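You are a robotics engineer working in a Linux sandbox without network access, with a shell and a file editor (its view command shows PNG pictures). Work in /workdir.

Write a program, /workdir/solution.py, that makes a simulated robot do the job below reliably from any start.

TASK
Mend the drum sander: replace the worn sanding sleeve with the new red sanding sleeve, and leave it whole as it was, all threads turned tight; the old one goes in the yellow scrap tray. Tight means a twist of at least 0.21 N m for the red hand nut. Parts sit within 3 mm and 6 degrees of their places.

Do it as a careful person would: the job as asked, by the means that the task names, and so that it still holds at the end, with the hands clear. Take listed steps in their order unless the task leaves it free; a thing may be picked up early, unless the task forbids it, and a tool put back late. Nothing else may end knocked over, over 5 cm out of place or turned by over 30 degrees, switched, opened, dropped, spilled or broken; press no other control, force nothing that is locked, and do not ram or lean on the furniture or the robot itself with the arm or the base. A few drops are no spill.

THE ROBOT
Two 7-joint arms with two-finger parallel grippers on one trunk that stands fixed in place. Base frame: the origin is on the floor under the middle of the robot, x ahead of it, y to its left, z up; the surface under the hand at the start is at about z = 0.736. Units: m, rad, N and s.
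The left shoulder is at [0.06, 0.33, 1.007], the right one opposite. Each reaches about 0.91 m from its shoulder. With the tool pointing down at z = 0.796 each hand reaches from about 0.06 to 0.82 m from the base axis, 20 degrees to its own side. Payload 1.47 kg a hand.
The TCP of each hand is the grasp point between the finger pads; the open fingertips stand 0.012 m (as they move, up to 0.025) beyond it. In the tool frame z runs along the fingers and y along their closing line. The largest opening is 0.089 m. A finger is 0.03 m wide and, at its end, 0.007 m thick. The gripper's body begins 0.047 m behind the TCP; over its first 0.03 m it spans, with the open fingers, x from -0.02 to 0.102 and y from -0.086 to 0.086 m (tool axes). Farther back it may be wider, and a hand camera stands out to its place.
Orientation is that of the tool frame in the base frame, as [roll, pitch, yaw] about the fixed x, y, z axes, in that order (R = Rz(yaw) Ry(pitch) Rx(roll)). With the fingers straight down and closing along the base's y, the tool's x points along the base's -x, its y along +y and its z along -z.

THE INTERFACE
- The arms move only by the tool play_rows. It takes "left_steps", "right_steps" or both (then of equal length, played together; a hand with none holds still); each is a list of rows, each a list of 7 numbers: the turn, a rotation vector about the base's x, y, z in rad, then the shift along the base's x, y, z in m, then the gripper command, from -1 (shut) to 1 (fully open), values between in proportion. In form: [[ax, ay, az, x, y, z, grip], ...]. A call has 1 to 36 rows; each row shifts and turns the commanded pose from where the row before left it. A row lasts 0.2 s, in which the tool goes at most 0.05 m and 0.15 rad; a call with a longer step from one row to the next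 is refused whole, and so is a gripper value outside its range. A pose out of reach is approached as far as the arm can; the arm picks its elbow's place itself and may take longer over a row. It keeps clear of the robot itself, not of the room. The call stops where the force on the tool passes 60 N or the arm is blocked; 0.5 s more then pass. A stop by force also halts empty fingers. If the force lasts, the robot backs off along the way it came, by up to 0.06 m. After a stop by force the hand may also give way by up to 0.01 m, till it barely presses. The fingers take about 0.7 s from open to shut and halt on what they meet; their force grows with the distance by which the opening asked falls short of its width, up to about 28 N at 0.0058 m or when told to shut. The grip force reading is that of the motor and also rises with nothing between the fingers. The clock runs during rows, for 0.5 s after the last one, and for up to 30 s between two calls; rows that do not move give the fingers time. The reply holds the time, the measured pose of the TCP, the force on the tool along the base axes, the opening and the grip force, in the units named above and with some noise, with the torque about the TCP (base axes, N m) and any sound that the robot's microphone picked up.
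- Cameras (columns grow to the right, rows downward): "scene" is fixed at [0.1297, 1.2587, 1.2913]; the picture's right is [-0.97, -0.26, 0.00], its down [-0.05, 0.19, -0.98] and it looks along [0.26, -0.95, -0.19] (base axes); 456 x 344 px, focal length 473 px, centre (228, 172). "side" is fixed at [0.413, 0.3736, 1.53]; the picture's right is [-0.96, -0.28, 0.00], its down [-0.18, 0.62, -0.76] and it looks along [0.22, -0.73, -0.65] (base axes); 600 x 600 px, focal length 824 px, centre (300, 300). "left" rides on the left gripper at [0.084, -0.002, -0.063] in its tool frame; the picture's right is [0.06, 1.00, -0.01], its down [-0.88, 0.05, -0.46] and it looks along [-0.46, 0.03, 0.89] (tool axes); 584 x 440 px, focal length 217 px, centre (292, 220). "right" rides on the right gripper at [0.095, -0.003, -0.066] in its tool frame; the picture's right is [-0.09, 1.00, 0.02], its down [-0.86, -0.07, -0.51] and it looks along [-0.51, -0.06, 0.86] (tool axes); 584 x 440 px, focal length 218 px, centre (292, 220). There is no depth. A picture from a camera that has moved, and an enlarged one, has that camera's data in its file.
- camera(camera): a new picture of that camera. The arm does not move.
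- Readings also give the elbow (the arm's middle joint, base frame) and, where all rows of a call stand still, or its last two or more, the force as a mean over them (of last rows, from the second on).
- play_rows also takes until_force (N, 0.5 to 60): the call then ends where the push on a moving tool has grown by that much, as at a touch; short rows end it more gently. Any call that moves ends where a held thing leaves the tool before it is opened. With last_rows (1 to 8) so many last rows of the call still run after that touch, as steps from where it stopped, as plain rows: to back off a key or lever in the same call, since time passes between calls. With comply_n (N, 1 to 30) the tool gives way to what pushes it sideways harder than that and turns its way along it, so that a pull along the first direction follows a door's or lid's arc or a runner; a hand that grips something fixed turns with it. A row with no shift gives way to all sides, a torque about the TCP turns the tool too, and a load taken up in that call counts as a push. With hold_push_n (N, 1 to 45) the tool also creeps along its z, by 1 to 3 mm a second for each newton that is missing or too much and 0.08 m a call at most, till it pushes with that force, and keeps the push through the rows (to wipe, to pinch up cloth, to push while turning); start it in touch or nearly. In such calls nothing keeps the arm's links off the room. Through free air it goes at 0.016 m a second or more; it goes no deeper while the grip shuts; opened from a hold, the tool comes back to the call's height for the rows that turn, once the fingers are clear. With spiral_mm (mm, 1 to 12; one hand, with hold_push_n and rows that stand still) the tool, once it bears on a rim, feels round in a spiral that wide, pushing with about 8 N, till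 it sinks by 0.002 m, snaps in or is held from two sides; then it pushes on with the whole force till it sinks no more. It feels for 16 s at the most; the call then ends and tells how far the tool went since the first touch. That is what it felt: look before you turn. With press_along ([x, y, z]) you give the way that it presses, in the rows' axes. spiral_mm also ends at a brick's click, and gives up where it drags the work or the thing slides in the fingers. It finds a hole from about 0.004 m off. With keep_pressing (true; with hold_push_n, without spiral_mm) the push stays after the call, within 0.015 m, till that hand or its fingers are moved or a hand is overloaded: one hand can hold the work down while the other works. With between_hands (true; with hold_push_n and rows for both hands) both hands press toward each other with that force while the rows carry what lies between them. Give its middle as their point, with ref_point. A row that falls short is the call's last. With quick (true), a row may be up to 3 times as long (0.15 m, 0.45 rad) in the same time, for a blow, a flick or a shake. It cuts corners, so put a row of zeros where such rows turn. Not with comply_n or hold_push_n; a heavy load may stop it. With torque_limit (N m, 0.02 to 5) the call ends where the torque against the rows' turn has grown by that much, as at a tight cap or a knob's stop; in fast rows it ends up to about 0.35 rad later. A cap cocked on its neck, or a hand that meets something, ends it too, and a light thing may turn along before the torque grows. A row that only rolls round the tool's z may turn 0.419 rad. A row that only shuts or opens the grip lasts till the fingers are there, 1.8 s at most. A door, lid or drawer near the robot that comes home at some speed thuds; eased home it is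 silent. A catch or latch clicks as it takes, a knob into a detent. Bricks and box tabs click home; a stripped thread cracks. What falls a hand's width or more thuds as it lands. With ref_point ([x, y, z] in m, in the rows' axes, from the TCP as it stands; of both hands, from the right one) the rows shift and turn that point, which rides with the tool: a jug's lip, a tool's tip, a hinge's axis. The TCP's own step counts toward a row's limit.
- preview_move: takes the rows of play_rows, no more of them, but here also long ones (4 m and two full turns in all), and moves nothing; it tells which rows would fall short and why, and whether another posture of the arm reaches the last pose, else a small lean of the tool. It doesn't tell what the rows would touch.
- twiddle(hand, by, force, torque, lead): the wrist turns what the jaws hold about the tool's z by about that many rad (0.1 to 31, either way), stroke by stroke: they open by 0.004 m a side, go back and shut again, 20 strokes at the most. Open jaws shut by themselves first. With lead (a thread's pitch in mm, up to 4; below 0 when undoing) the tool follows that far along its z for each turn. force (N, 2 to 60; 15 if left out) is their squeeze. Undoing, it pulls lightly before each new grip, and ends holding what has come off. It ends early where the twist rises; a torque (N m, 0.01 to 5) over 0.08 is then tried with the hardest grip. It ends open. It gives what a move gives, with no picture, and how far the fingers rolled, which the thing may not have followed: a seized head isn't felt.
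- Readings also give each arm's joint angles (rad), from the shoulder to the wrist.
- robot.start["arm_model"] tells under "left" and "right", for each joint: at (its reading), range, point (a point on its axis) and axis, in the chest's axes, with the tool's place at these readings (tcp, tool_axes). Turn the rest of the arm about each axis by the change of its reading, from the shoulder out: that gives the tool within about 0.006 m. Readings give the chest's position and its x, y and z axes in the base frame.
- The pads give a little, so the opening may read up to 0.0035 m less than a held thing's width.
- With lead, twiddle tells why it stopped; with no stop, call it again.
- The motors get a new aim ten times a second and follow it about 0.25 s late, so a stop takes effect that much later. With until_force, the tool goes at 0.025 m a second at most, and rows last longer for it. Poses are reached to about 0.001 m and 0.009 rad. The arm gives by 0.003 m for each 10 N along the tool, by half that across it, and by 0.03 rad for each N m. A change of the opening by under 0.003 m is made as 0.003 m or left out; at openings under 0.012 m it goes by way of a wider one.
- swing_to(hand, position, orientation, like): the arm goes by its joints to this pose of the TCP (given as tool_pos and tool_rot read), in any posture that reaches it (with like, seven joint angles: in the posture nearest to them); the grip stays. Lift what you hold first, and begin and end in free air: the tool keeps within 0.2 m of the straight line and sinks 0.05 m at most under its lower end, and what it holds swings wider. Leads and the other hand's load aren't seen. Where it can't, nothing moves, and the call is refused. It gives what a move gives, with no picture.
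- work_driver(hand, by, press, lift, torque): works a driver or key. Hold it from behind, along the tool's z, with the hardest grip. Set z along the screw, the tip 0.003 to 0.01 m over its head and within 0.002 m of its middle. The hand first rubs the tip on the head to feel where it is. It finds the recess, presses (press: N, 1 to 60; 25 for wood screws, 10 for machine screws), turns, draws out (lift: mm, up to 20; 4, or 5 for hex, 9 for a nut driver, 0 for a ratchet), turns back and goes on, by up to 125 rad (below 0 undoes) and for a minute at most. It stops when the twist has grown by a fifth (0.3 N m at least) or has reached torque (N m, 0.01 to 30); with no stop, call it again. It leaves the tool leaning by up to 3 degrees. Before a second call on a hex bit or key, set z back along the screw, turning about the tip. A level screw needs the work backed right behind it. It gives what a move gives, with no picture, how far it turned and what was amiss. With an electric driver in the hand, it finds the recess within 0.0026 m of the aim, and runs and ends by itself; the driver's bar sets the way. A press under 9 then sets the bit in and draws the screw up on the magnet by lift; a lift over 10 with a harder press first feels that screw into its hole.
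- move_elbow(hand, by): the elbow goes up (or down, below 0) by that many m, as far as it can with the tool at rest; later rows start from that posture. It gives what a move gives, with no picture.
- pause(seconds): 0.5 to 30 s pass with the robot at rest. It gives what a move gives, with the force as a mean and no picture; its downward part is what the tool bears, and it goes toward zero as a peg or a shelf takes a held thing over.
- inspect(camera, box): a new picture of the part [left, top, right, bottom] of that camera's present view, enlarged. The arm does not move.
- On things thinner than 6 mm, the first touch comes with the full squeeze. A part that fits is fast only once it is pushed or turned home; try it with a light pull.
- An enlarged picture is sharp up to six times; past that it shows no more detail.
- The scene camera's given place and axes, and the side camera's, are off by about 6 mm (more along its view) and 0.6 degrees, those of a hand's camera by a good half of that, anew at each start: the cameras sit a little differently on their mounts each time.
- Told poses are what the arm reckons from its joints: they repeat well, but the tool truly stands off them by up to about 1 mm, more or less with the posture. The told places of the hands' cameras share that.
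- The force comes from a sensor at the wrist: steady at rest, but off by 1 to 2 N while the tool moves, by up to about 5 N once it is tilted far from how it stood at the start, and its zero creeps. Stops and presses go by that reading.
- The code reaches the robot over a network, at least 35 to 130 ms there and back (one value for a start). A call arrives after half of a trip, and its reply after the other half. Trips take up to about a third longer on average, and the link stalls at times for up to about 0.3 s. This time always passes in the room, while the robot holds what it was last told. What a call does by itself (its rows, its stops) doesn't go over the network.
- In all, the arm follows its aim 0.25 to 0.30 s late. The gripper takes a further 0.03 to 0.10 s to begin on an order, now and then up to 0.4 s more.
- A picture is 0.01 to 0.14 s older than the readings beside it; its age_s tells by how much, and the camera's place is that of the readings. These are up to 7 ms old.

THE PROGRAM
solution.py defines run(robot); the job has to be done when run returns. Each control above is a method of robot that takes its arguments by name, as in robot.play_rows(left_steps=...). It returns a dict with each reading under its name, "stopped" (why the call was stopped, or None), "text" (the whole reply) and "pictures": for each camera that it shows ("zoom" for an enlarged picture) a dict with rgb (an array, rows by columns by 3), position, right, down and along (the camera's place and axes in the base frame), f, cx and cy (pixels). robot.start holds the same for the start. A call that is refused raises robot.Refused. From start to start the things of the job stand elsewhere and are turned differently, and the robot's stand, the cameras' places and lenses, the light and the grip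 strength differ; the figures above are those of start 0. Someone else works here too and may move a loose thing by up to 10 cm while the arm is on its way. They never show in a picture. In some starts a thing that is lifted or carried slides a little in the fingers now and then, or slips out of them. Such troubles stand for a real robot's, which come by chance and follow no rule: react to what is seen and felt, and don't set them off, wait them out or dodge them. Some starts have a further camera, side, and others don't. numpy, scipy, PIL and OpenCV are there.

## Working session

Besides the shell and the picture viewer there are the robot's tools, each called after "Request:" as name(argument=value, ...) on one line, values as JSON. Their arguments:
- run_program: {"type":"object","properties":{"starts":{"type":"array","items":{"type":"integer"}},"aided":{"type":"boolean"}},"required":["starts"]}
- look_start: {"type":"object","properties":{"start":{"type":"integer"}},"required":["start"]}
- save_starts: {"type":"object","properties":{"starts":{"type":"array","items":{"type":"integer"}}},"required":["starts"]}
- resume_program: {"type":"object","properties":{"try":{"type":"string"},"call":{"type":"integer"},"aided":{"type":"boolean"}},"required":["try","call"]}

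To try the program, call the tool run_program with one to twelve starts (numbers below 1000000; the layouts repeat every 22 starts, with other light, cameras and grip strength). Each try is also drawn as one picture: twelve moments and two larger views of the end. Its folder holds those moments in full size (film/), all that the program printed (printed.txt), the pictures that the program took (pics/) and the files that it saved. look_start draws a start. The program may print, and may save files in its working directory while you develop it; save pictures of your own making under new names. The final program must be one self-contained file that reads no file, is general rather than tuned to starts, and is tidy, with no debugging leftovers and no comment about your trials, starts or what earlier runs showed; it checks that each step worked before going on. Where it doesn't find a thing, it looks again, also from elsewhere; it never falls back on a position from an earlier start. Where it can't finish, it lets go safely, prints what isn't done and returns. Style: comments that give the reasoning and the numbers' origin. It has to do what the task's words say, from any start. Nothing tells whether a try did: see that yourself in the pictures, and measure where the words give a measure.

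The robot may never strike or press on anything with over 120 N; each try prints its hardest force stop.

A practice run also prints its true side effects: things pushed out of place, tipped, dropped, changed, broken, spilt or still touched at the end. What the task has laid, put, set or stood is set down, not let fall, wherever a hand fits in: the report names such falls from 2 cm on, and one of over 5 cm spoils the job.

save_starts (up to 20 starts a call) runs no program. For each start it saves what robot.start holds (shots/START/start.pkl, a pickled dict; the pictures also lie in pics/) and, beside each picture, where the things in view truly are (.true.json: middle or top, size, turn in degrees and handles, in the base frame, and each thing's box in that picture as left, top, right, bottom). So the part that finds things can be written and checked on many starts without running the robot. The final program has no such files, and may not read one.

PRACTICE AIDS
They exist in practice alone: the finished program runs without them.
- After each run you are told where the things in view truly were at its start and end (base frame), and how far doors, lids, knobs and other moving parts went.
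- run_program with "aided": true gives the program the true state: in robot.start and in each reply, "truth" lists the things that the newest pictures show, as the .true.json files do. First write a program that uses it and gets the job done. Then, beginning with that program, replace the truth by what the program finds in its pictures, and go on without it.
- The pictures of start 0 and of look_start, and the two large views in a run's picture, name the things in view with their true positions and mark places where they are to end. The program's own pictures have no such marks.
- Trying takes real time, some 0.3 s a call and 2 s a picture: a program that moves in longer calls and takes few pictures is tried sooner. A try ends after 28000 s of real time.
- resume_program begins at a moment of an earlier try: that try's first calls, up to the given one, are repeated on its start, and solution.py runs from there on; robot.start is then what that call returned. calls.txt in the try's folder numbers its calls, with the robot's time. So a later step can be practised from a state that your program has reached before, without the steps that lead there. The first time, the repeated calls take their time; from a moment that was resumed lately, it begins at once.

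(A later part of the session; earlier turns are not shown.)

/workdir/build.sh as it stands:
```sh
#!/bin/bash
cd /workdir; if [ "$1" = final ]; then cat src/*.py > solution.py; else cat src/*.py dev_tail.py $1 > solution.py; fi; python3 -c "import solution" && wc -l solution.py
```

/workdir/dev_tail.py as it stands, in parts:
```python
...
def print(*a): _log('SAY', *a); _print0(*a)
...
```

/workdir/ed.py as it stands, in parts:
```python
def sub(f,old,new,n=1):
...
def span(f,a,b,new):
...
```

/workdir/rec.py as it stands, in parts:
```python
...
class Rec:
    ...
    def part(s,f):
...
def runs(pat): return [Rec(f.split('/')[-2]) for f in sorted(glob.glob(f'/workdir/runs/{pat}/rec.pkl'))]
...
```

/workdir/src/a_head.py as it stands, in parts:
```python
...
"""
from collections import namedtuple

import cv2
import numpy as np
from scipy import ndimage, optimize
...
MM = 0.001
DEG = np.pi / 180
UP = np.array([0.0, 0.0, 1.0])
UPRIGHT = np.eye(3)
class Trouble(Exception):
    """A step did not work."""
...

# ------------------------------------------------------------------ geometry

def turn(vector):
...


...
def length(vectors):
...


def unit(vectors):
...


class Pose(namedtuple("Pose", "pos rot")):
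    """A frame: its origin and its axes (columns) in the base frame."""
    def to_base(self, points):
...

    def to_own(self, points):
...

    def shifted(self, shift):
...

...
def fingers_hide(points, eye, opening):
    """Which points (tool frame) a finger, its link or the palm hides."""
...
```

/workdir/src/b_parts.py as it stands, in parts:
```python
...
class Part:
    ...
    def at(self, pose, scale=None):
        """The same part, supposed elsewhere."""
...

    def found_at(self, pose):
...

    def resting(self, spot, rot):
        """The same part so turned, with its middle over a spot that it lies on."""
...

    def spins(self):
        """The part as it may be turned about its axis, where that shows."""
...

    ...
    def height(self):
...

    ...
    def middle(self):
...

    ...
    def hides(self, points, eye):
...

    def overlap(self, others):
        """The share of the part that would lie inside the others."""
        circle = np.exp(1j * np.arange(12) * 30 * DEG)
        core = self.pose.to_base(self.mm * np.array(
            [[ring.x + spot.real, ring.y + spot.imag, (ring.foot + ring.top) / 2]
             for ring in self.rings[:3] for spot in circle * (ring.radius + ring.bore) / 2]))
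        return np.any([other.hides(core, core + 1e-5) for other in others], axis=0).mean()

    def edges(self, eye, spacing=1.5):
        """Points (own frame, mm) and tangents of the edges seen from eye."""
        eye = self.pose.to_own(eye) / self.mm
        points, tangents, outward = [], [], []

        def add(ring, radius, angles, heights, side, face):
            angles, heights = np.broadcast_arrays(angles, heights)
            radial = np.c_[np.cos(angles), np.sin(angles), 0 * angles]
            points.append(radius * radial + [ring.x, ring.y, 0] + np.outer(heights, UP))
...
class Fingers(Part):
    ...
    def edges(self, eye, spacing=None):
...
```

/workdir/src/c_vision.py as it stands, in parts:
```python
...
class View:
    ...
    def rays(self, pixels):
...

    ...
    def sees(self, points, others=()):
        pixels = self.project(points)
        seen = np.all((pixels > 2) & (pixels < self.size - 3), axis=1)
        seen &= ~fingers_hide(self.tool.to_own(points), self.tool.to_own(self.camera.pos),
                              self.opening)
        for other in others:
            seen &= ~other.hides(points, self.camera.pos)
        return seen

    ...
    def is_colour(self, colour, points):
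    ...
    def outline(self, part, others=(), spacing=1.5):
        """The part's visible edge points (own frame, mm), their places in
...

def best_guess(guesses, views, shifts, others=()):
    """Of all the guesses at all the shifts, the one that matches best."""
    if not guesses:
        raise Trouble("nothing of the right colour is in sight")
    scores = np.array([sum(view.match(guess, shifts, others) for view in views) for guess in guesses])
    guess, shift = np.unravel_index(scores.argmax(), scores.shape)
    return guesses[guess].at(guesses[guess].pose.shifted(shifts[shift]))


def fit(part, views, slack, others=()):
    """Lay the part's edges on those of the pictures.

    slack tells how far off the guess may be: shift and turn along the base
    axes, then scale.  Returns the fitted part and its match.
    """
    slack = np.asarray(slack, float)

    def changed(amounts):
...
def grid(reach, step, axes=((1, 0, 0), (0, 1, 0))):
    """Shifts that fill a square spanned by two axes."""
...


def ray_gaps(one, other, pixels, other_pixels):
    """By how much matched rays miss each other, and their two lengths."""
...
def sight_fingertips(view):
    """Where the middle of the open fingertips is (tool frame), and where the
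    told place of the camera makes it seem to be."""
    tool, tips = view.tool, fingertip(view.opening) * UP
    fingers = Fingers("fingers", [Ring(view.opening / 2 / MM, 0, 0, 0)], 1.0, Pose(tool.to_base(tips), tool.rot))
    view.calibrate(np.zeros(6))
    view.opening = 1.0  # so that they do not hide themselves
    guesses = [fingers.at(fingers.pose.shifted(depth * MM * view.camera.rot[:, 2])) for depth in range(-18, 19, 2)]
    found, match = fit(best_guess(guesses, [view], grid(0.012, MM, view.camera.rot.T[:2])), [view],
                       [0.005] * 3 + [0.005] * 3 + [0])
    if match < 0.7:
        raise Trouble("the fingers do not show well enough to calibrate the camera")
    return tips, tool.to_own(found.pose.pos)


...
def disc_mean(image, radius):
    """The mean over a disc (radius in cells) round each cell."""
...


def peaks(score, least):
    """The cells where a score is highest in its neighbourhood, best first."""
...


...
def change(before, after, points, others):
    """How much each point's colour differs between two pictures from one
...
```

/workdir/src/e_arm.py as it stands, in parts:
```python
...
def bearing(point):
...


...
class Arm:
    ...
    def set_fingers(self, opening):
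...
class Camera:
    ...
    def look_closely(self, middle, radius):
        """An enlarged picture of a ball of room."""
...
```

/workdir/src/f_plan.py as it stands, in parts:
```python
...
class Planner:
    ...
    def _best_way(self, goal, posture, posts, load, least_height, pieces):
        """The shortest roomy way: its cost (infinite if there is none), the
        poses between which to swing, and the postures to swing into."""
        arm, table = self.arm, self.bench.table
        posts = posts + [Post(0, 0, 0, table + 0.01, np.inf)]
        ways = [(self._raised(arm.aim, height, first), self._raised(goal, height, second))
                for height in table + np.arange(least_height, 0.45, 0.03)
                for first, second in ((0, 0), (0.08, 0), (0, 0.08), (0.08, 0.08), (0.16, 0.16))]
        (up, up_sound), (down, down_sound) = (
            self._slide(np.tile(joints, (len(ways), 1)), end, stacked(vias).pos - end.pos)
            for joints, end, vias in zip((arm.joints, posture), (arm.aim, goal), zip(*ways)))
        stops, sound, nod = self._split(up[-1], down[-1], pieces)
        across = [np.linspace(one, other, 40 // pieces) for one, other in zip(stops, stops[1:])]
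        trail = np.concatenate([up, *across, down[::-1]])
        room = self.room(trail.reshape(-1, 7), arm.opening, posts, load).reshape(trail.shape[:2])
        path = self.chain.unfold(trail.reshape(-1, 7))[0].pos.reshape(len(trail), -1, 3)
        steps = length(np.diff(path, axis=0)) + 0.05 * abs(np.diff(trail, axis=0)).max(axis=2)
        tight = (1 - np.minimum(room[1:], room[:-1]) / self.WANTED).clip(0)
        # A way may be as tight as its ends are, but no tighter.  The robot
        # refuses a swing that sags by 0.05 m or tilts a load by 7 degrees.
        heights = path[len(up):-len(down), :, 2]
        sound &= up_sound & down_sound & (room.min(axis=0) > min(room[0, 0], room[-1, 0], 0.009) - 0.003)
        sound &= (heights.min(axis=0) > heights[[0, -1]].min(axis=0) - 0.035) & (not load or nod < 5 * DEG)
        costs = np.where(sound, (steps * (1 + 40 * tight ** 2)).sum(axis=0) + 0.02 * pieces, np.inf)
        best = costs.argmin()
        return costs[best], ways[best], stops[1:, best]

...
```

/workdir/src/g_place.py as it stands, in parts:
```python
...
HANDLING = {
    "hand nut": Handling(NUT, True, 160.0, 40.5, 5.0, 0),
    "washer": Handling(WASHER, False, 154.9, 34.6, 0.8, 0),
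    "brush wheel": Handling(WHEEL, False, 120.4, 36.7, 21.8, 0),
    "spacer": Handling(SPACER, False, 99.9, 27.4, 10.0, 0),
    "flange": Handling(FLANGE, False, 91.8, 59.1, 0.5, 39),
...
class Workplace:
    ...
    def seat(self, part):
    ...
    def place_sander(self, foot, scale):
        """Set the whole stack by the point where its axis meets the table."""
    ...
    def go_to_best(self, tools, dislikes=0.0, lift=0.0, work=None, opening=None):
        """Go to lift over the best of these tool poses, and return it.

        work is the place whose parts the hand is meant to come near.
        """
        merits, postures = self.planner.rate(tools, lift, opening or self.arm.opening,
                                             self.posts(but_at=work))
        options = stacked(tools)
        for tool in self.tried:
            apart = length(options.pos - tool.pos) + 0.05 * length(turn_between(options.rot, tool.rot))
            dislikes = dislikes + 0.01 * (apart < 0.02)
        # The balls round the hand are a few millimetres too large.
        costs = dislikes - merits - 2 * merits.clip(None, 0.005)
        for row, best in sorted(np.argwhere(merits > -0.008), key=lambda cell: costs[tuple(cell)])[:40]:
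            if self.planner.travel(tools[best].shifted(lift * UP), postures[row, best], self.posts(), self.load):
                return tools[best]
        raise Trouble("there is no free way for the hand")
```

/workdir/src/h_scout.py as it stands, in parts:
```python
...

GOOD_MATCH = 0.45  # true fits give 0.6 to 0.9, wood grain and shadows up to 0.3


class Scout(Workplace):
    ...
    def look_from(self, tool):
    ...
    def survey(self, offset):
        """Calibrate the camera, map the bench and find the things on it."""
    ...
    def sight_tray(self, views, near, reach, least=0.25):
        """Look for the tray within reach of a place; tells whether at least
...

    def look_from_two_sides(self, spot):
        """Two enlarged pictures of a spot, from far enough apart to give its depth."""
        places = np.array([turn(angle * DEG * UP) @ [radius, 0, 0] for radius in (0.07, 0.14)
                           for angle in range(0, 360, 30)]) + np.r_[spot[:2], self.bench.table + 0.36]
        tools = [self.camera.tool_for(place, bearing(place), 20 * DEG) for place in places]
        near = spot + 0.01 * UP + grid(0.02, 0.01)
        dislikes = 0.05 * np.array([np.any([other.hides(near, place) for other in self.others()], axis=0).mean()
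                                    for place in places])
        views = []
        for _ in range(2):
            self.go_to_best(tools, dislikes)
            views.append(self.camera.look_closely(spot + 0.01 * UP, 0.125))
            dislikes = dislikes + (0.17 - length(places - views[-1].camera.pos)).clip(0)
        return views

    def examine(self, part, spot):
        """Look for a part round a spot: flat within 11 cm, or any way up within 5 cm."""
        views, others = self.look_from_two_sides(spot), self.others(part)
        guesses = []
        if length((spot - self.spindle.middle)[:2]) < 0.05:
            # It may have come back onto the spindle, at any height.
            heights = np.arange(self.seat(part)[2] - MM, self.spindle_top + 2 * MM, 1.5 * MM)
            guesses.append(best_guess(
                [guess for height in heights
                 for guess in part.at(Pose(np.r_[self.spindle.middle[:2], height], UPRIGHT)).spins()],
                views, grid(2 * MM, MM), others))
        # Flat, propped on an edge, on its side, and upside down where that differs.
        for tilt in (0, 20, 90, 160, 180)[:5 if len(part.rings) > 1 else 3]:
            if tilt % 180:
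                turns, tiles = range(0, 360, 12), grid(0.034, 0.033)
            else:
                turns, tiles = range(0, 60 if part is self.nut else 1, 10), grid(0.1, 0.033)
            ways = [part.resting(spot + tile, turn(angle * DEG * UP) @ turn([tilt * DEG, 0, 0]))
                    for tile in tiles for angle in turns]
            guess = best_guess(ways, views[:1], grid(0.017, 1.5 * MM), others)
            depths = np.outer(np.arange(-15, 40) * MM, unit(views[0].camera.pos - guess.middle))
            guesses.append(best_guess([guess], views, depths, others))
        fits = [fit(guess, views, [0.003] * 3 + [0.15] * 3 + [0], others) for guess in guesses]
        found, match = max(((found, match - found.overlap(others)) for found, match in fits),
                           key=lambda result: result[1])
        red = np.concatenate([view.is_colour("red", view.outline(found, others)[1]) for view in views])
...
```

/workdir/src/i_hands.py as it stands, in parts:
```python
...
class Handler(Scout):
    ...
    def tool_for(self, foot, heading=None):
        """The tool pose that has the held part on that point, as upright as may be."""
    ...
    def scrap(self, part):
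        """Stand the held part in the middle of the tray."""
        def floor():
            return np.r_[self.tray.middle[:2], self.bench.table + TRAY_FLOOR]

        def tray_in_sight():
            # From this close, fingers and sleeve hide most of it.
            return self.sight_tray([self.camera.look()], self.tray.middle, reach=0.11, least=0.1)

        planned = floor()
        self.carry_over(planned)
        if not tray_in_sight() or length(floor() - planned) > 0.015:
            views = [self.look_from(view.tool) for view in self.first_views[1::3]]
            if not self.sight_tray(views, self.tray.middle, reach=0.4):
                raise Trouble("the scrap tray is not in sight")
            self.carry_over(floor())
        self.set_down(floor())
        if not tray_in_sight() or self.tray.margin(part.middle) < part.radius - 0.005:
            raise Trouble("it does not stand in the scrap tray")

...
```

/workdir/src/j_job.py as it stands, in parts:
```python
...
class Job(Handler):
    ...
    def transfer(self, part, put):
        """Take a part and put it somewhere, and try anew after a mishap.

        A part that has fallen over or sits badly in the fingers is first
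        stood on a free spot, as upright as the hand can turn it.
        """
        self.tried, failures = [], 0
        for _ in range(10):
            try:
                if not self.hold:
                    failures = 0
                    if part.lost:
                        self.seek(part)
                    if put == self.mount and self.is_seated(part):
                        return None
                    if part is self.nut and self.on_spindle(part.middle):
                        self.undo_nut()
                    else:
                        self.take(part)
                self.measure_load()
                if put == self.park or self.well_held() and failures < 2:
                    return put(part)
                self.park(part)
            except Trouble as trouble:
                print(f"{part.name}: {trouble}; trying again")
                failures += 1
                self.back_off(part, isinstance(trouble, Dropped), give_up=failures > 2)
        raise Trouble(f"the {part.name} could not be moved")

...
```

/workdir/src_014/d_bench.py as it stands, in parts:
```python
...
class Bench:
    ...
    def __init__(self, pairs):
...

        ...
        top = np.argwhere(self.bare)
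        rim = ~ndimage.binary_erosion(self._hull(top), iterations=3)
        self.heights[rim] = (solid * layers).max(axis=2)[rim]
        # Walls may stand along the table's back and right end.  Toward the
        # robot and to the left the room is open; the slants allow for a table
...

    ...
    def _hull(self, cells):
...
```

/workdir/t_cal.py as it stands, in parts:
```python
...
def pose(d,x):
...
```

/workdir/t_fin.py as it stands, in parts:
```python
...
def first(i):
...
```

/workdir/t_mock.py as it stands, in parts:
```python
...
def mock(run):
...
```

```bash
cd /workdir && ./build.sh && python3 t_pl.py; cat rec.py | head -50
```

```text
2047 solution.py
015_start20 [[ 0.55 -0.48 -0.06  2.57  2.11 -0.48 -1.82]] [ True]
swing [ 0.51 -0.29  1.01] [ 0.55 -0.29 -0.15  2.44  2.02 -0.38 -1.79] [0.]
swing [ 0.57 -0.29  1.  ] [ 0.54 -0.09 -0.24  2.22  2.19 -0.28 -2.04] [0.]
swing [ 0.63 -0.29  0.99] [ 1.59  0.08 -1.38  2.34  0.95 -0.1  -0.78] [0.]
swing [ 0.69 -0.29  0.98] [ 0.07  0.17 -0.01  2.23  0.   -0.11  0.  ] [0.]
go [ 0.69 -0.29  0.98]
0.5546448230743408
015_start20 [[ 0.26  0.08  0.06  2.76  0.5  -0.58 -0.19]] [ True]
go [ 0.53 -0.27  0.95]
swing [ 0.69 -0.29  0.98] [ 0.07  0.17 -0.01  2.23  0.   -0.12  0.  ] [0.]
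go [ 0.69 -0.29  0.98]
0.5423295497894287
014_start3 [[-0.88  0.29  0.83  2.55 -0.51 -0.41 -0.  ]] [ True]
go [ 0.59 -0.26  1.02]
swing [ 0.62 -0.26  1.02] [-1.72  0.36  1.75  2.36 -0.77  0.05  0.32] [0.]
swing [ 0.64 -0.27  1.02] [-1.52  0.21  1.57  2.3  -0.47  0.    0.19] [0.]
swing [ 0.67 -0.27  1.02] [-0.84  0.11  0.91  2.23 -0.15 -0.01  0.03] [0.]
swing [ 0.7  -0.28  1.02] [ 0.12  0.15 -0.04  2.13 -0.    0.01  0.01] [0.]
go [ 0.7  -0.28  0.99]
0.6368014812469482
014_start8 [[ 0.29  0.36 -0.13  2.28 -1.   -0.51  0.6 ]] [ True]
swing [ 0.59 -0.03  0.98] [ 0.58  0.14 -0.06  2.29 -0.01 -0.15  0.02] [0.]
go [0.66 0.01 0.98]
0.5054917335510254
014_start1 [[-0.07  0.26 -0.13  2.51  0.81 -0.54 -0.33]] [ True]
swing [ 0.63 -0.26  0.98] [-0.11  0.02  0.24  2.42  0.01 -0.15 -0.01] [0.]
go [ 0.71 -0.25  0.98]
0.48120903968811035
import json,glob,pickle,time,sys
exec(''.join(open(f).read() for f in sorted(glob.glob('/workdir/src/*.py'))))
np.set_printoptions(precision=2,suppress=True,linewidth=200)
class Rec:
    def __init__(s,run): s.d=pickle.load(open(f'/workdir/runs/{run}/rec.pkl','rb')); s.fits=s.d['fits']; s.run=run; s.start=int(run.split('start')[1])
    def view(s,i):
        d=s.d['views'][i]; v=View({**d['pic'],'rgb':cv2.imdecode(d['pic']['rgb'],1)},Pose(*d['tool']),d['w']); v.calibrate(d['err'] if np.any(d.get('err',0)) else s.d['error']); v.white=s.d['white']; v.truth=d['truth']; return v
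    def part(s,f):
        n=f['name']; return Part(n,DRUM if n=='drum' else SPINDLE if n=='spindle' else HANDLING[n].rings,f['scale'],Pose(*f['pose']))
def runs(pat): return [Rec(f.split('/')[-2]) for f in sorted(glob.glob(f'/workdir/runs/{pat}/rec.pkl'))]
def draw(v,parts=(),others=(),k=1,txt=''):
    im=cv2.resize(v.rgb[...,::-1],None,fx=k,fy=k,interpolation=cv2.INTER_AREA if k<1 else cv2.INTER_CUBIC); im=(255*(im/255)**.6).astype(np.uint8)
    for p in parts:
        for u in v.project(v.outline(p,others,2.5)[1]): cv2.circle(im,tuple(int(x*16) for x in (u+.5)*k-.5),12,(0,255,0),-1,cv2.LINE_AA,4)
    cv2.putText(im,txt,(3,12),0,.4,(0,255,255)); return im
def mont(ims,cols):
    ims=ims+[0*ims[0]]*(-len(ims)%cols); cv2.imwrite('/workdir/pics/mont.png',np.vstack([np.hstack(ims[i:i+cols]) for i in range(0,len(ims),cols)]))
if __name__=='__main__':  # rec.py cols scale run:view ...
    ims=[]
    for a in sys.argv[3:]:
        r,vs=a.split(':'); r=Rec(r)
        for i in vs.split(','):
            i=int(i)%len(r.d['views']); ims.append(draw(r.view(i),[r.part(f) for f in r.fits if i in f['views']],k=float(sys.argv[2]),txt=f"{r.run} v{i} {r.d['views'][i]['where'][-40:]}"))
    mont(ims,int(sys.argv[1]))
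```

```bash
cd /workdir && cat ln.sh && grep -n "FIT\|SAY" runs/015_start17/log.txt | sed -n 28,62p | cut -c1-210
```

```text
#!/bin/bash
# ln.sh run fromline toline [width]
sed -n "$2,$3p" runs/$1/log.txt | sed -E 's/ ey-?[0-9.]+//; s/\(right hand\)//; s/; the commanded.*//; s/the force on the tool changed by as much as was asked/TOUCH/; s/ size.*//; s/[a-z_>]+>([a-z_]+>[a-z_]+ )/\1/; s/ Mz [-0-9.]+//; s/  +/ /g' | cut -c1-${4:-170}
207:FIT transfer>park>set_down>confirm flange v43 m0.98 [450.2 150.3 749.3] tilt [-0. -0.] T0 s0.917 ERR [ 0.2 -0.7 -1.7] true tilt 0 size [0.054, 0.054, 0.007]
219:FIT transfer>measure_load worn sleeve v44 m0.87 [644.6 -27.4 948.7] tilt [0.1 0. ] T0 s0.917 ERR [-0.4 -0.4 -2.3] true tilt 0 size [0.051, 0.051, 0.055]
225:FIT transfer>scrap>set_down>measure_load worn sleeve v46 m0.93 [ 612.3 -295.3  854.2] tilt [0.3 0.1] T0 s0.917 ERR [-0.7 -0.3 -1.8] true tilt 0 size [0.051, 0.051, 0.055]
231:FIT transfer>scrap>set_down>confirm worn sleeve v47 m0.97 [ 612.4 -294.8  777.3] tilt [0. 0.] T0 s0.917 ERR [-0.6  0.2 -1.7] true tilt 0 size [0.051, 0.051, 0.055]
237:FIT transfer>take>confirm new sleeve v49 m0.99 [650.4  83.3 774. ] tilt [0. 0.] T0 s0.917 ERR [ 0.4 -0.7 -1. ] true tilt 0 size [0.051, 0.051, 0.055]
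242:FIT transfer>measure_load new sleeve v50 m0.98 [650.9  84.8 854.4] tilt [-0.2 -0.2] T0 s0.917 ERR [ 0.9 -0.2 -1.6] true tilt 0 size [0.051, 0.051, 0.055]
250:FIT transfer>mount>line_up>measure_load new sleeve v51 m0.96 [645.1 -28.5 947.7] tilt [ 0.1 -0.2] T0 s0.917 ERR [ 0.1 -0.5 -2.3] true tilt 0 size [0.051, 0.051, 0.055]
251:FIT transfer>mount>line_up drum v51 m0.94 [644.8 -27.5 800.9] tilt [0. 0.] T0 s0.917 ERR [-0.2 -0.5 -3.1] true tilt 0 size [0.047, 0.047, 0.056]
266:FIT transfer>mount>confirm new sleeve v52 m0.99 [644.2 -27.6 801.2] tilt [0. 0.] T0 s0.917 ERR [-0.8 -0.6 -1.8] true tilt 0 size [0.051, 0.051, 0.055]
273:FIT transfer>take>confirm flange v53 m0.98 [449.  149.8 748.5] tilt [-0. -0.] T0 s0.917 ERR [-1.  -1.2 -2.5] true tilt 0 size [0.054, 0.054, 0.007]
281:FIT transfer>measure_load flange v54 m0.94 [448.1 150.1 830.5] tilt [-0.  -0.1] T0 s0.917 ERR [-0.9 -0.9 -2.5] true tilt 0 size [0.054, 0.054, 0.007]
286:FIT transfer>mount>line_up>measure_load flange v55 m0.91 [644.4 -28.1 923.7] tilt [ 0.4 -0.3] T1 s0.917 ERR [-0.6 -0.1 -2.3] true tilt 0 size [0.054, 0.054, 0.007]
298:FIT transfer>mount>confirm flange v56 m0.95 [644.6 -28.  833.1] tilt [0. 0.] T0 s0.917 ERR [-0.4 -1.  -1.9] true tilt 0 size [0.054, 0.054, 0.007]
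304:FIT transfer>take>confirm spacer v57 m0.97 [411.1  40.6 755.2] tilt [-0. -0.] T0 s0.917 ERR [-0.9 -1.4 -1.8] true tilt 0 size [0.025, 0.025, 0.019]
309:SAY spacer: the fingers did not get it; trying again
320:FIT transfer>seek>examine spacer v59 m0.43 [473.5 -29.7 754. ] tilt [ 1.8 -0.3] T2 s0.917 ERR [134.5 -10.7  -3. ] true tilt 0 size [0.025, 0.025, 0.019]
321:FIT transfer>seek>examine spacer v59 m0.21 [382.1  -2.5 756.8] tilt [ 12.6 -15.7] T21 s0.917 ERR [43.1 16.5 -0.2] true tilt 0 size [0.025, 0.025, 0.019]
322:FIT transfer>seek>examine spacer v59 m0.33 [389.7   4.  777.7] tilt [-56.9   6.3] T89 s0.917 ERR [50.7 23.  20.7] true tilt 0 size [0.025, 0.025, 0.019]
333:SAY spacer: there is no free way for the hand; trying again
342:FIT transfer>seek>examine spacer v64 m0.46 [473.  -33.1 742.6] tilt [7.1 3.5] T8 s0.917 ERR [134.  -14.1 -14.4] true tilt 0 size [0.025, 0.025, 0.019]
343:FIT transfer>seek>examine spacer v64 m0.13 [379.7 -12.1 747.3] tilt [11.5 20.1] T24 s0.917 ERR [40.7  6.9 -9.7] true tilt 0 size [0.025, 0.025, 0.019]
344:FIT transfer>seek>examine spacer v64 m0.33 [393.4   4.7 791.9] tilt [-57.1   3.5] T87 s0.917 ERR [54.4 23.7 34.9] true tilt 0 size [0.025, 0.025, 0.019]
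349:FIT transfer>take>confirm spacer v65 m0.33 [471.7 -32.5 742.5] tilt [7.7 1.7] T8 s0.917 ERR [132.7 -13.5 -14.5] true tilt 0 size [0.025, 0.025, 0.019]
350:SAY spacer: it is not where it was; trying again
360:FIT transfer>seek>examine spacer v67 m0.41 [473.8 -30.4 755.5] tilt [4.5 4.9] T7 s0.917 ERR [134.8 -11.4  -1.5] true tilt 0 size [0.025, 0.025, 0.019]
361:FIT transfer>seek>examine spacer v67 m0.40 [469.7 -31.9 747.1] tilt [19.6  0.6] T20 s0.917 ERR [130.7 -12.9  -9.9] true tilt 0 size [0.025, 0.025, 0.019]
362:FIT transfer>seek>examine spacer v67 m0.25 [430.5 -80.9 772.7] tilt [-20.7  53.4] T88 s0.917 ERR [ 91.5 -61.9  15.7] true tilt 0 size [0.025, 0.025, 0.019]
372:SAY spacer: there is no free way for the hand; trying again
381:FIT transfer>seek>examine spacer v72 m0.40 [473.3 -30.4 753.6] tilt [5.3 6.2] T8 s0.917 ERR [134.3 -11.4  -3.4] true tilt 0 size [0.025, 0.025, 0.019]
382:FIT transfer>seek>examine spacer v72 m0.42 [470.3 -28.6 750.7] tilt [18.3 -0.8] T19 s0.917 ERR [131.3  -9.6  -6.3] true tilt 0 size [0.025, 0.025, 0.019]
383:FIT transfer>seek>examine spacer v72 m0.28 [417.8 -84.7 748.1] tilt [-21.   53.3] T88 s0.917 ERR [ 78.8 -65.7  -8.9] true tilt 0 size [0.025, 0.025, 0.019]
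393:SAY spacer: there is no free way for the hand; trying again
402:FIT transfer>seek>examine spacer v77 m0.36 [468.3 -31.  744.1] tilt [-0.1  2.3] T2 s0.917 ERR [129.3 -12.  -12.9] true tilt 0 size [0.025, 0.025, 0.019]
403:FIT transfer>seek>examine spacer v77 m0.38 [469.6 -31.7 746.5] tilt [19.9 -0.4] T20 s0.917 ERR [130.6 -12.7 -10.5] true tilt 0 size [0.025, 0.025, 0.019]
404:FIT transfer>seek>examine spacer v77 m0.26 [417.8 -84.7 748.5] tilt [ 20.7 -53.4] T92 s0.917 ERR [ 78.8 -65.7  -8.5] true tilt 0 size [0.025, 0.025, 0.019]
```

```bash
cd /workdir && cat t_bench.py && ls runs/015_start17 && cat runs/015_start17/printed.txt | head -20
```

```text
from rec import *
def show(h,bare,txt='',marks=()):
    im=cv2.applyColorMap((np.clip(h,0,30)*8).astype(np.uint8),cv2.COLORMAP_TURBO); im[(h<=1)]=(60,60,60); im[bare&(h<=1)]=(170,170,170); im[h>30]=0
    im=cv2.resize(im,None,fx=4,fy=4,interpolation=0)
    for m in marks: cv2.circle(im,tuple(int(x) for x in ((m[:2]-Bench.CORNER)/Bench.CELL*4+2)[::-1]),4,(255,255,255),1)
    im=im[::-1,::-1][40:-40,60:].copy(); cv2.putText(im,txt,(3,14),0,.5,(255,255,255)); return im
if __name__=='__main__':
    mont([show(r.d['heights'],r.d['bare'],r.run,[p[0] for p in r.d['parts'].values()]+[t[0] for t in [r.d['tray']] if t]) for r in runs(sys.argv[2]) if 'heights' in r.d],int(sys.argv[1]))
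calls.txt
film
film.png
log.txt
pics
printed.txt
rec.pkl
solution.py
spacer: the fingers did not get it; trying again
spacer: there is no free way for the hand; trying again
spacer: it is not where it was; trying again
spacer: there is no free way for the hand; trying again
spacer: there is no free way for the hand; trying again
spacer: there is no free way for the hand; trying again
spacer: there is no free way for the hand; trying again
spacer: there is no free way for the hand; trying again
spacer: there is no free way for the hand; trying again
spacer: there is no free way for the hand; trying again
Stopped: the spacer could not be moved.
Not done: put on the spacer, put on the brush wheel, put on the washer, screw on the hand nut.
```

```bash
cd /workdir && python3 t_bench.py 4 '015_*' && cp pics/mont.png pics/bench.png && python3 rec.py 3 0.7 015_start17:58,59,60,61,62,63
```

```text
(no output)
```

View /workdir/pics/bench.png

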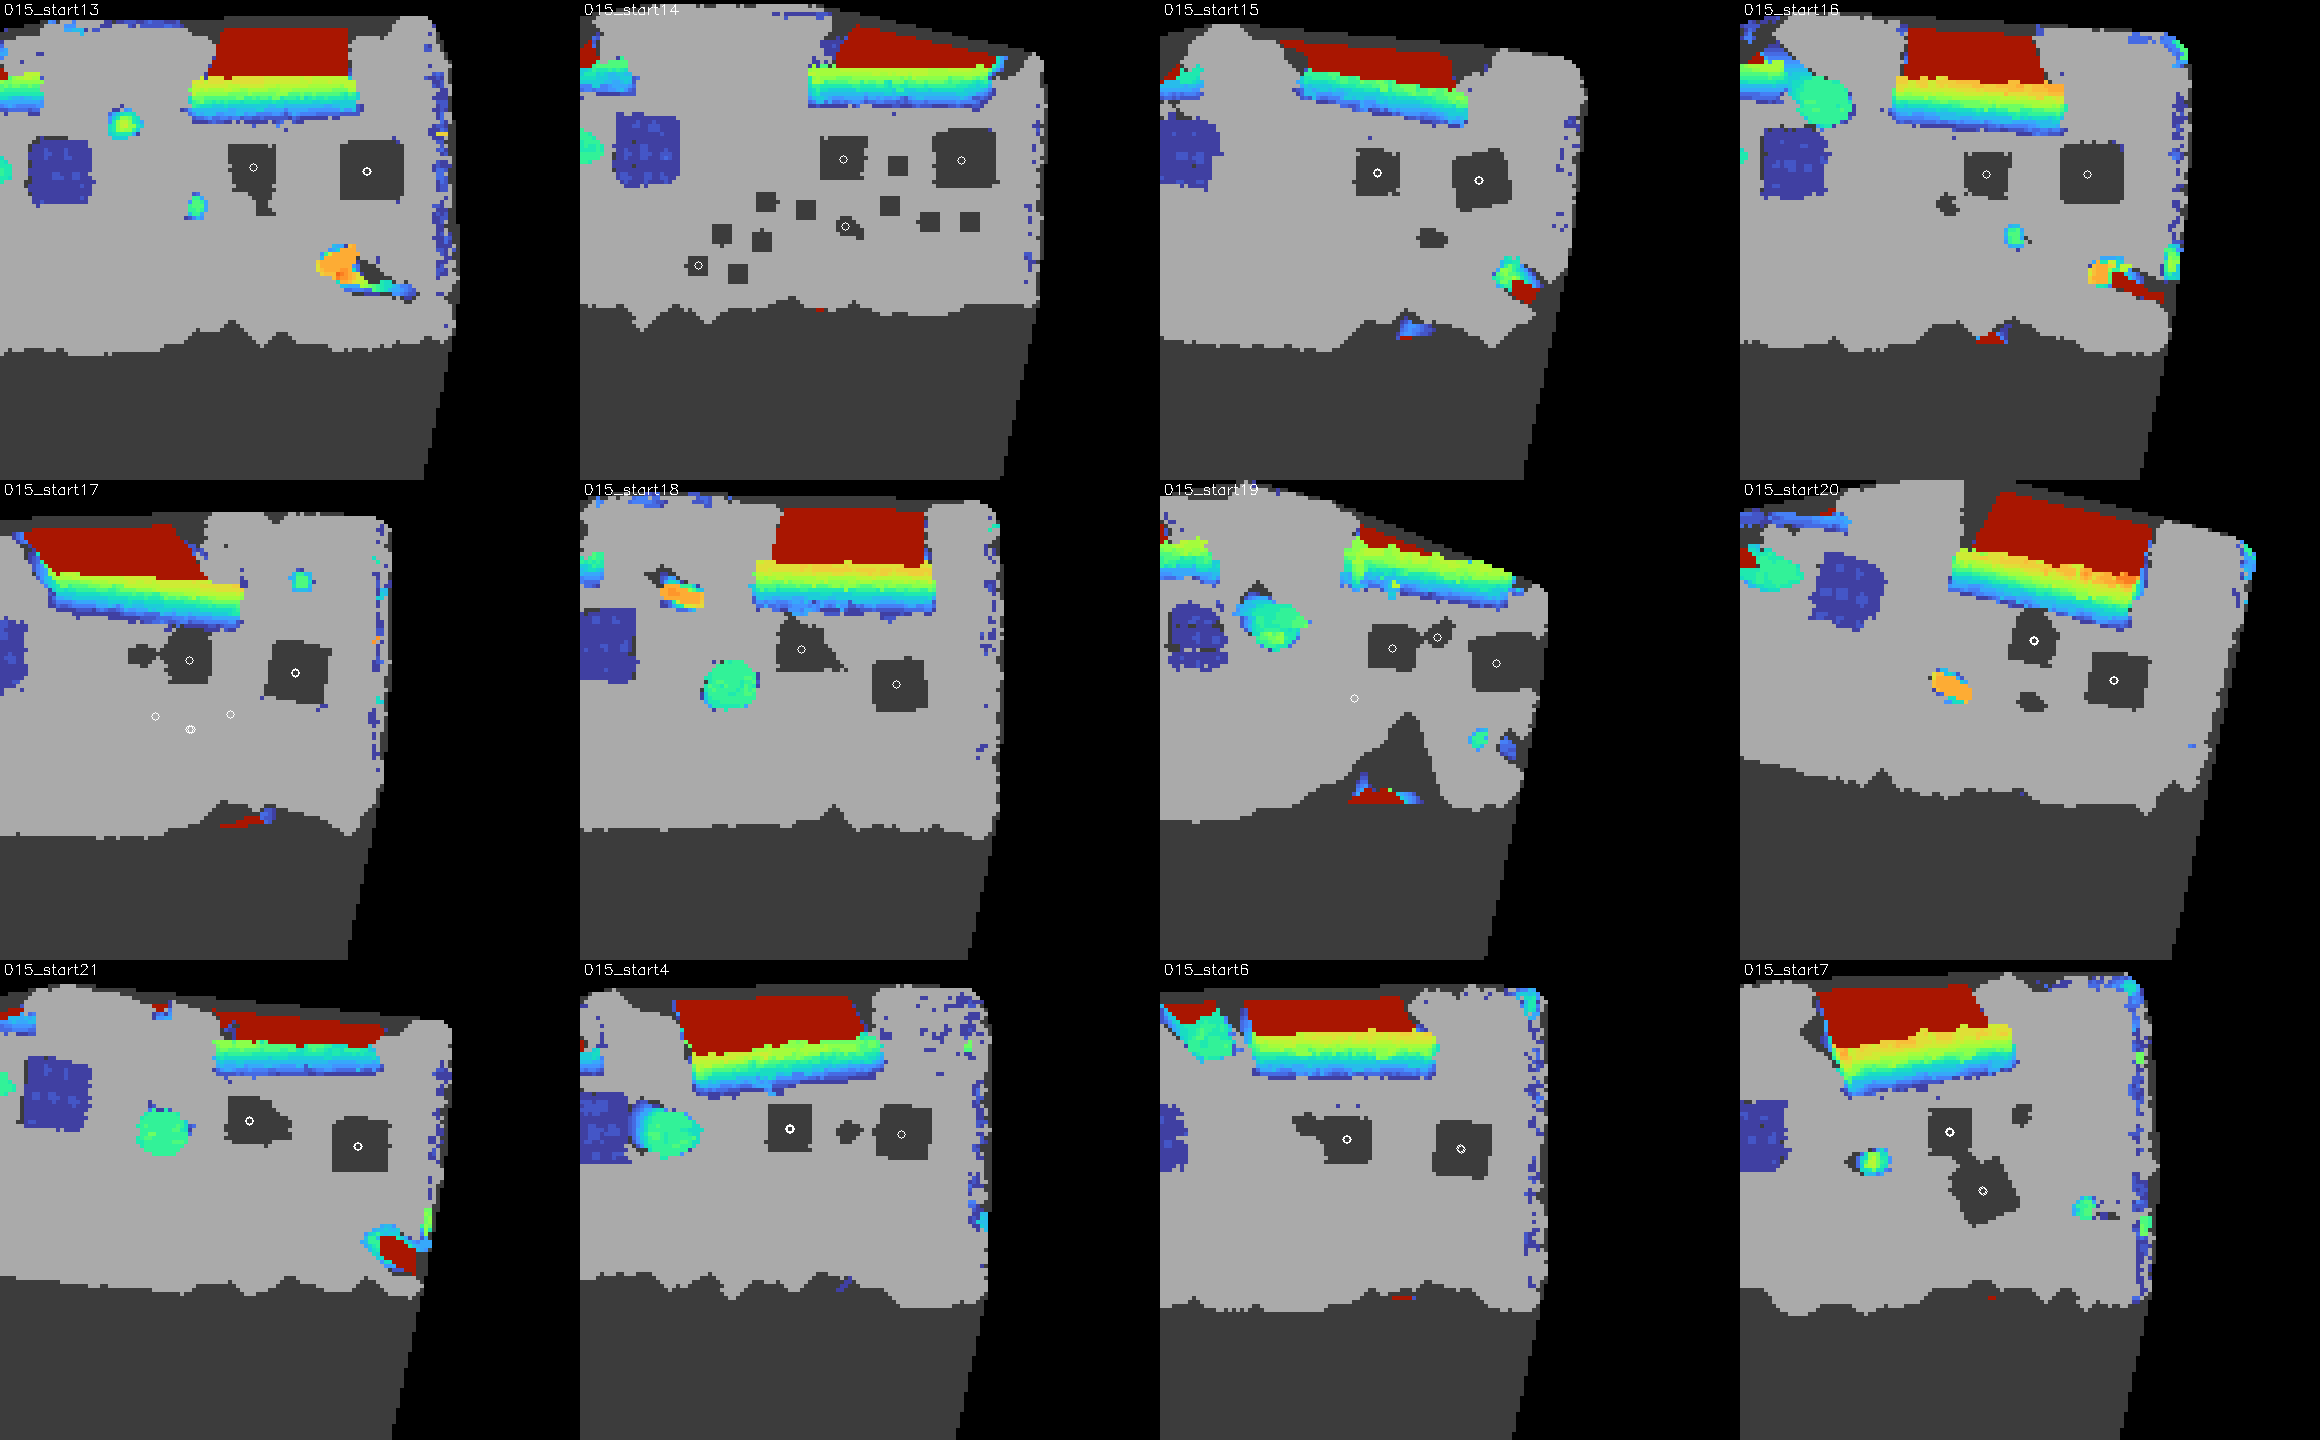

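View /workdir/pics/mont.png

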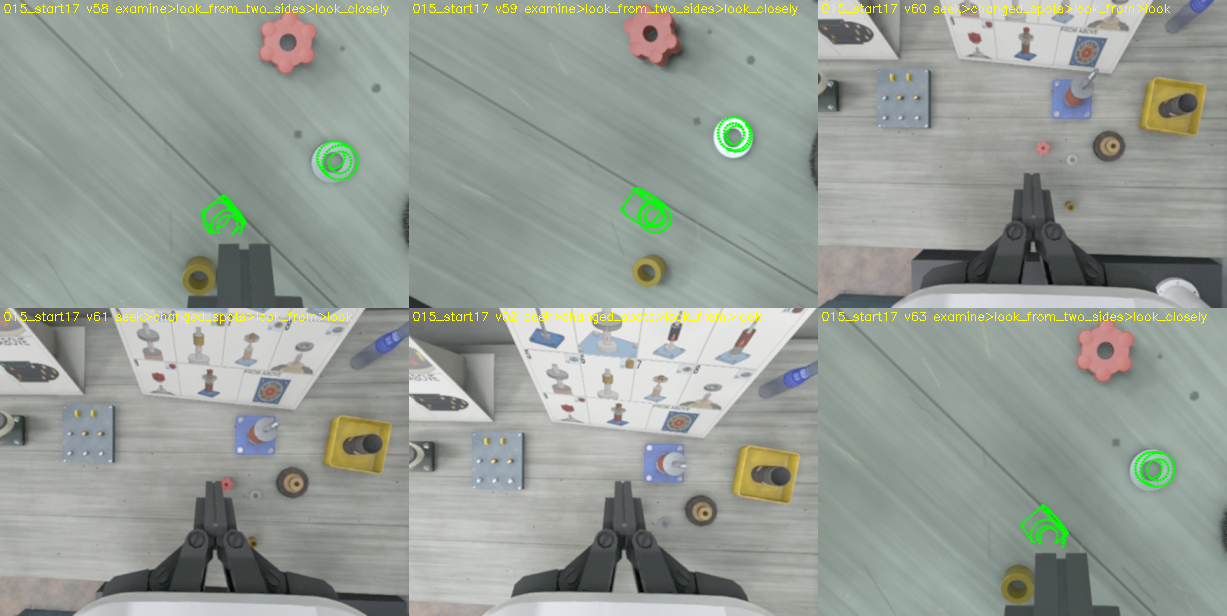

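```bash
cd /workdir && cp -r src src_015b && python3 - <<'E'
from ed import *
# finger view
sub('c_vision.py','''        seen &= ~fingers_hide(self.tool.to_own(points), self.tool.to_own(self.camera.pos),
                              self.opening)
''','''        if self.opening is not None:
            seen &= ~fingers_hide(self.tool.to_own(points), self.tool.to_own(self.camera.pos),
                                  self.opening)
''')
sub('c_vision.py','view.opening = 1.0  # so','view.opening = None  # so')
span('c_vision.py','def best_guess(','def fit(','''def ranked(guesses, views, shifts, others=()):
    """Each guess at the shift where it matches best, the best of them first."""
    scores = np.array([sum(view.match(guess, shifts, others) for view in views) for guess in guesses])
    return [guesses[k].at(guesses[k].pose.shifted(shifts[scores[k].argmax()]))
            for k in np.argsort(-scores.max(axis=1))]


def best_guess(guesses, views, shifts, others=()):
    if not guesses:
        raise Trouble("nothing of the right colour is in sight")
    return ranked(guesses, views, shifts, others)[0]


''')
span('b_parts.py','    def overlap(','    def edges(self, eye, spacing=1.5)','''    def share_inside(self, other):
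        circle = np.exp(1j * np.arange(12) * 30 * DEG)
        core = self.pose.to_base(self.mm * np.array(
            [[ring.x + spot.real, ring.y + spot.imag, (ring.foot + ring.top) / 2]
             for ring in self.rings[:3] for spot in circle * (ring.radius + ring.bore) / 2]))
        return other.hides(core, core + 1e-5).mean()

    def clashes(self, others):
        """Whether it would take up the same room as one of the others."""
        return any(max(self.share_inside(other), other.share_inside(self)) > 0.2 for other in others)

''')
sub('d_bench.py','''        rim = ~ndimage.binary_erosion(self._hull(top), iterations=3)
        self.heights[rim] = (solid * layers).max(axis=2)[rim]
''','''        # Few rays pass the table's rim, or the strip next to the robot that
        # the hand hides: there only what was seen counts.
        rim = ~ndimage.binary_erosion(self._hull(top), iterations=3) | (self.points(0.0)[..., 0] < 0.32)
        self.heights[rim] = (solid * layers).max(axis=2)[rim]
''')
sub('f_plan.py','''        sound &= (heights.min(axis=0) > heights[[0, -1]].min(axis=0) - 0.035) & (not load or nod < 5 * DEG)
''','''        sound &= heights.min(axis=0) > heights[[0, -1]].min(axis=0) - 0.035
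        if load:
            sound &= (nod < 5 * DEG) & (abs(np.diff(stops[..., 2], axis=0)).max(axis=0) < 0.9)
''')
sub('h_scout.py','''GOOD_MATCH = 0.45  # true fits give 0.6 to 0.9, wood grain and shadows up to 0.3
''','''# True fits give 0.6 to 1, wood grain and shadows up to 0.3.
GOOD_MATCH, SURE_MATCH = 0.45, 0.65
''')
span('h_scout.py','    def look_from_two_sides(',None,'''    def look_from_two_sides(self, spot):
        """Two enlarged pictures of a spot, from far enough apart to give its depth."""
        over = np.r_[spot[:2], self.bench.table + 0.36]
        near, wide = (spot + 0.01 * UP + grid(reach, reach / 4) for reach in (0.02, 0.1))
        places, tools, hidden = [], [], []
        for radius, angle, lean in product((0.07, 0.14), range(0, 360, 30), (5, 20)):
            place = over + turn(angle * DEG * UP) @ [radius, 0, 0]
            places.append(place)
            tools.append(self.camera.tool_for(place, bearing(place), lean * DEG))
            hidden.append(np.any([other.hides(near, place) for other in self.others()], axis=0).mean()
                          + fingers_hide(tools[-1].to_own(wide), self.camera.place, 0.0).mean())
        views, dislikes = [], 0.05 * np.array(hidden)
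        for _ in range(2):
            self.go_to_best(tools, dislikes)
            views.append(self.camera.look_closely(spot + 0.01 * UP, 0.125))
            dislikes = dislikes + (0.17 - length(places - views[-1].camera.pos)).clip(0)
        return views

    def guesses_round(self, part, spot, views):
        """The likeliest poses of a part: flat within 11 cm of a spot, or any
        way up within 5 cm."""
        others = self.others(part)
        if length((spot - self.spindle.middle)[:2]) < 0.05:
            # It may have come back onto the spindle, at any height.
            heights = np.arange(self.seat(part)[2] - MM, self.spindle_top + 2 * MM, 1.5 * MM)
            ways = [way for height in heights
                    for way in part.at(Pose(np.r_[self.spindle.middle[:2], height], UPRIGHT)).spins()]
            yield best_guess(ways, views, grid(2 * MM, MM), others)
        # Flat, propped on an edge, on its side, and upside down where that differs.
        for tilt in (0, 20, 90, 160, 180)[:5 if len(part.rings) > 1 else 3]:
            if tilt % 180:
                turns, tiles = range(0, 360, 12), grid(0.034, 0.033)
            else:
                turns, tiles = range(0, 60 if part is self.nut else 1, 10), grid(0.1, 0.033)
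            ways = [part.resting(spot + tile, turn(angle * DEG * UP) @ turn([tilt * DEG, 0, 0]))
                    for tile in tiles for angle in turns]
            # One picture gives the line of sight, both give the depth along it.
            for view in views:
                for guess in ranked(ways, [view], grid(0.017, 1.5 * MM), others)[:20]:
                    depths = np.outer(np.arange(-15, 40) * MM, unit(view.camera.pos - guess.middle))
                    guess = best_guess([guess], views, depths, others)
                    if not guess.clashes(others):
                        yield guess
                        break

    def sightings(self, part, spot):
        """Look for a part round a spot: each pose that could be it, with its match."""
        views, others = self.look_from_two_sides(spot), self.others(part)
        for guess in self.guesses_round(part, spot, views):
            found, match = fit(guess, views, [0.003] * 3 + [0.15] * 3 + [0], others)
            red = np.concatenate([view.is_colour("red", view.outline(found, others)[1]) for view in views])
            if (match > GOOD_MATCH and (red.mean() > 0.25) == HANDLING[part.name].red
                    and not found.clashes(others)):
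                yield found.pose, match

    def likely_spots(self, part):
        """Where a lost part may be: on top of the sander, under its last known
        place, or wherever the table looks other than in the survey."""
        if length((part.middle - self.spindle.middle)[:2]) < 0.12:
            yield self.seat(part) - 0.01 * UP
        yield np.r_[part.middle[:2], self.bench.table]
        points, known = self.bench.points(0.008, split=2), self.first_parts + self.others()
        changes = np.array([change(old, new, points, known) for old, new in self.revisit(self.first_views)])
        share = np.nansum(changes, axis=0) / (np.isfinite(changes).sum(axis=0) + 0.5)
        score = disc_mean(share * np.kron(self.bench.heights < 5, np.ones((2, 2))), part.radius / 0.005)
        score /= 1 + length(points - part.middle) / 0.5
        yield from (points[cell] - 0.008 * UP for cell in peaks(score, 0.03)[:6])

    def revisit(self, views):
        """Each view with a new one from the same place, where the hand can still get there."""
        pairs = []
        for view in views:
            with suppress(NoWay):
                pairs.append((view, self.look_from(view.tool)))
        return pairs

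    def seek(self, part):
        """Find a lost part; a doubtful sighting counts only if no better one turns up."""
        self.arm.set_fingers(0.0)
        seen = []
        for spot in self.likely_spots(part):
            with suppress(NoWay):
                seen += self.sightings(part, spot)
            if any(match > SURE_MATCH for _, match in seen):
                break
        if not seen:
            raise Trouble("it is nowhere to be seen")
        part.found_at(max(seen, key=lambda sighting: sighting[1])[0])


''')
sub('a_head.py','''from collections import namedtuple
''','''from collections import namedtuple
from contextlib import suppress
from itertools import product
''')
sub('a_head.py','''# ------------------------------------------------------------------ geometry''','''class NoWay(Trouble):
    """The hand cannot get somewhere, and has stayed in free air."""


# ------------------------------------------------------------------ geometry''')
sub('g_place.py','raise Trouble("there is no free way for the hand")','raise NoWay("there is no free way for the hand")')
sub('i_hands.py','''            views = [self.look_from(view.tool) for view in self.first_views[1::3]]
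            if not self.sight_tray(''','''            views = [view for _, view in self.revisit(self.first_views[1::3])]
            if not views or not self.sight_tray(''')
sub('j_job.py','for _ in range(10):\n            try:','for _ in range(15):\n            try:')
E
cat > t_seek.py <<'E'
# replay every logged examine offline: t_seek.py RUNGLOB
from t_mock import *
def replay(run):
    j,r=mock(run); V=r.d['views']; idx=[i for i,v in enumerate(V) if 'two_sides' in v['where']]
    for a,b in list(zip(idx[::2],idx[1::2]))[:4]:
        F=[f for f in r.fits if b in f['views']]
        if not F: continue
        name=F[0]['name']
        j.place_sander(j.spindle.pose.pos,r.d['scale'])
        for f in r.fits:
            if f['views'][-1]<a and f['name'] in j.parts and f['m']>.6 and 'measure_load' not in f['where']: j.parts[f['name']].found_at(Pose(*f['pose']))
        p=j.parts[name]; p.lost=True; views=[r.view(a),r.view(b)]
        g,rg=ray_gaps(*views,(views[0].size/2)[None],(views[1].size/2)[None]); spot=views[0].camera.pos+rg[0,0]*views[0].rays((views[0].size/2)[None])[0]
        spot=j.seat(p)-.01*UP if length((spot-j.spindle.middle)[:2])<.02 and spot[2]>j.bench.table+.04 else np.r_[spot[:2],j.bench.table]
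        j.look_from_two_sides=lambda s:views; t=time.time()
        S=sorted(j.sightings(p,spot),key=lambda s:-s[1]); T=F[0]['truth']
        print(run,a,name,'%.1fs'%(time.time()-t),T and T.get('tilt'),[('%.2f'%m,T and ((p.at(q).middle-T['centre'])*1000).round(0).tolist(),round(p.at(q).tilt/DEG)) for q,m in S[:4]])
for r in runs(sys.argv[1]):
    if any('two_sides' in v['where'] for v in r.d['views']): replay(r.run)
E
./build.sh && python3 t_seek.py '015_*' && python3 t_seek.py '014_*'; python3 t_pl.py
```

```text
2089 solution.py
015_start13 50 new sleeve 11.7s 0 []
015_start13 52 new sleeve 13.8s 0 [('0.96', [-0.0, 1.0, 1.0], 0), ('0.96', [-0.0, 1.0, 1.0], 0)]
015_start14 61 hand nut 44.8s 0 [('0.81', [3.0, 1.0, -1.0], 4), ('0.80', [3.0, 1.0, -1.0], 3), ('0.72', [1.0, 1.0, -1.0], 14), ('0.65', [6.0, 1.0, 2.0], 11)]
015_start14 73 hand nut 50.8s 0 [('0.84', [3.0, 2.0, 0.0], 2), ('0.84', [3.0, 2.0, 0.0], 2), ('0.75', [0.0, 2.0, -4.0], 15), ('0.66', [5.0, 1.0, 2.0], 14)]
015_start14 85 hand nut 54.7s 0 [('0.82', [3.0, 3.0, 2.0], 3), ('0.82', [3.0, 3.0, 2.0], 4), ('0.74', [0.0, 3.0, -2.0], 15), ('0.66', [5.0, 3.0, 0.0], 12)]
015_start16 55 flange 11.5s 0 [('0.97', [0.0, -0.0, -0.0], 1), ('0.97', [0.0, -0.0, -0.0], 1), ('0.97', [0.0, -0.0, -0.0], 1), ('0.85', [-0.0, -0.0, 0.0], 14)]
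015_start16 70 washer 10.1s 0 [('0.97', [0.0, -1.0, -0.0], 2), ('0.97', [0.0, -1.0, -0.0], 2)]
015_start17 58 spacer 13.8s 0 [('0.90', [-0.0, -1.0, 1.0], 1)]
015_start17 63 spacer 11.1s 0 [('0.85', [-1.0, -1.0, -2.0], 2)]
015_start17 66 spacer 12.3s 0 []
015_start17 71 spacer 12.8s 0 []
015_start20 74 washer 7.5s 180 []
015_start4 52 flange 15.5s 0 [('0.94', [-0.0, -0.0, 0.0], 1), ('0.94', [-0.0, -0.0, 0.0], 1)]
015_start6 57 spacer 13.1s 0 [('0.94', [-1.0, 0.0, -0.0], 0), ('0.94', [-1.0, 0.0, -0.0], 0), ('0.90', [-3.0, 0.0, 1.0], 11), ('0.83', [1.0, -1.0, 3.0], 20)]
015_start6 60 spacer 11.8s 0 [('0.94', [-1.0, 1.0, -0.0], 1), ('0.94', [-1.0, 1.0, -0.0], 1), ('0.92', [-2.0, 0.0, 0.0], 6), ('0.78', [1.0, -0.0, 1.0], 11)]
015_start6 63 spacer 11.5s 0 [('0.94', [-1.0, 1.0, -0.0], 0), ('0.94', [-1.0, 1.0, -0.0], 0), ('0.90', [-2.0, 1.0, 1.0], 13), ('0.86', [2.0, -1.0, 3.0], 19)]
015_start6 67 spacer 11.0s 0 [('0.93', [-1.0, -0.0, -1.0], 1), ('0.93', [-1.0, -0.0, -1.0], 1), ('0.86', [-2.0, 1.0, 1.0], 13), ('0.83', [2.0, -0.0, 2.0], 18)]
Still running in the background as job /tmp/bash_jobs.1000/d81f1606d8c1 (pid 5978).
```

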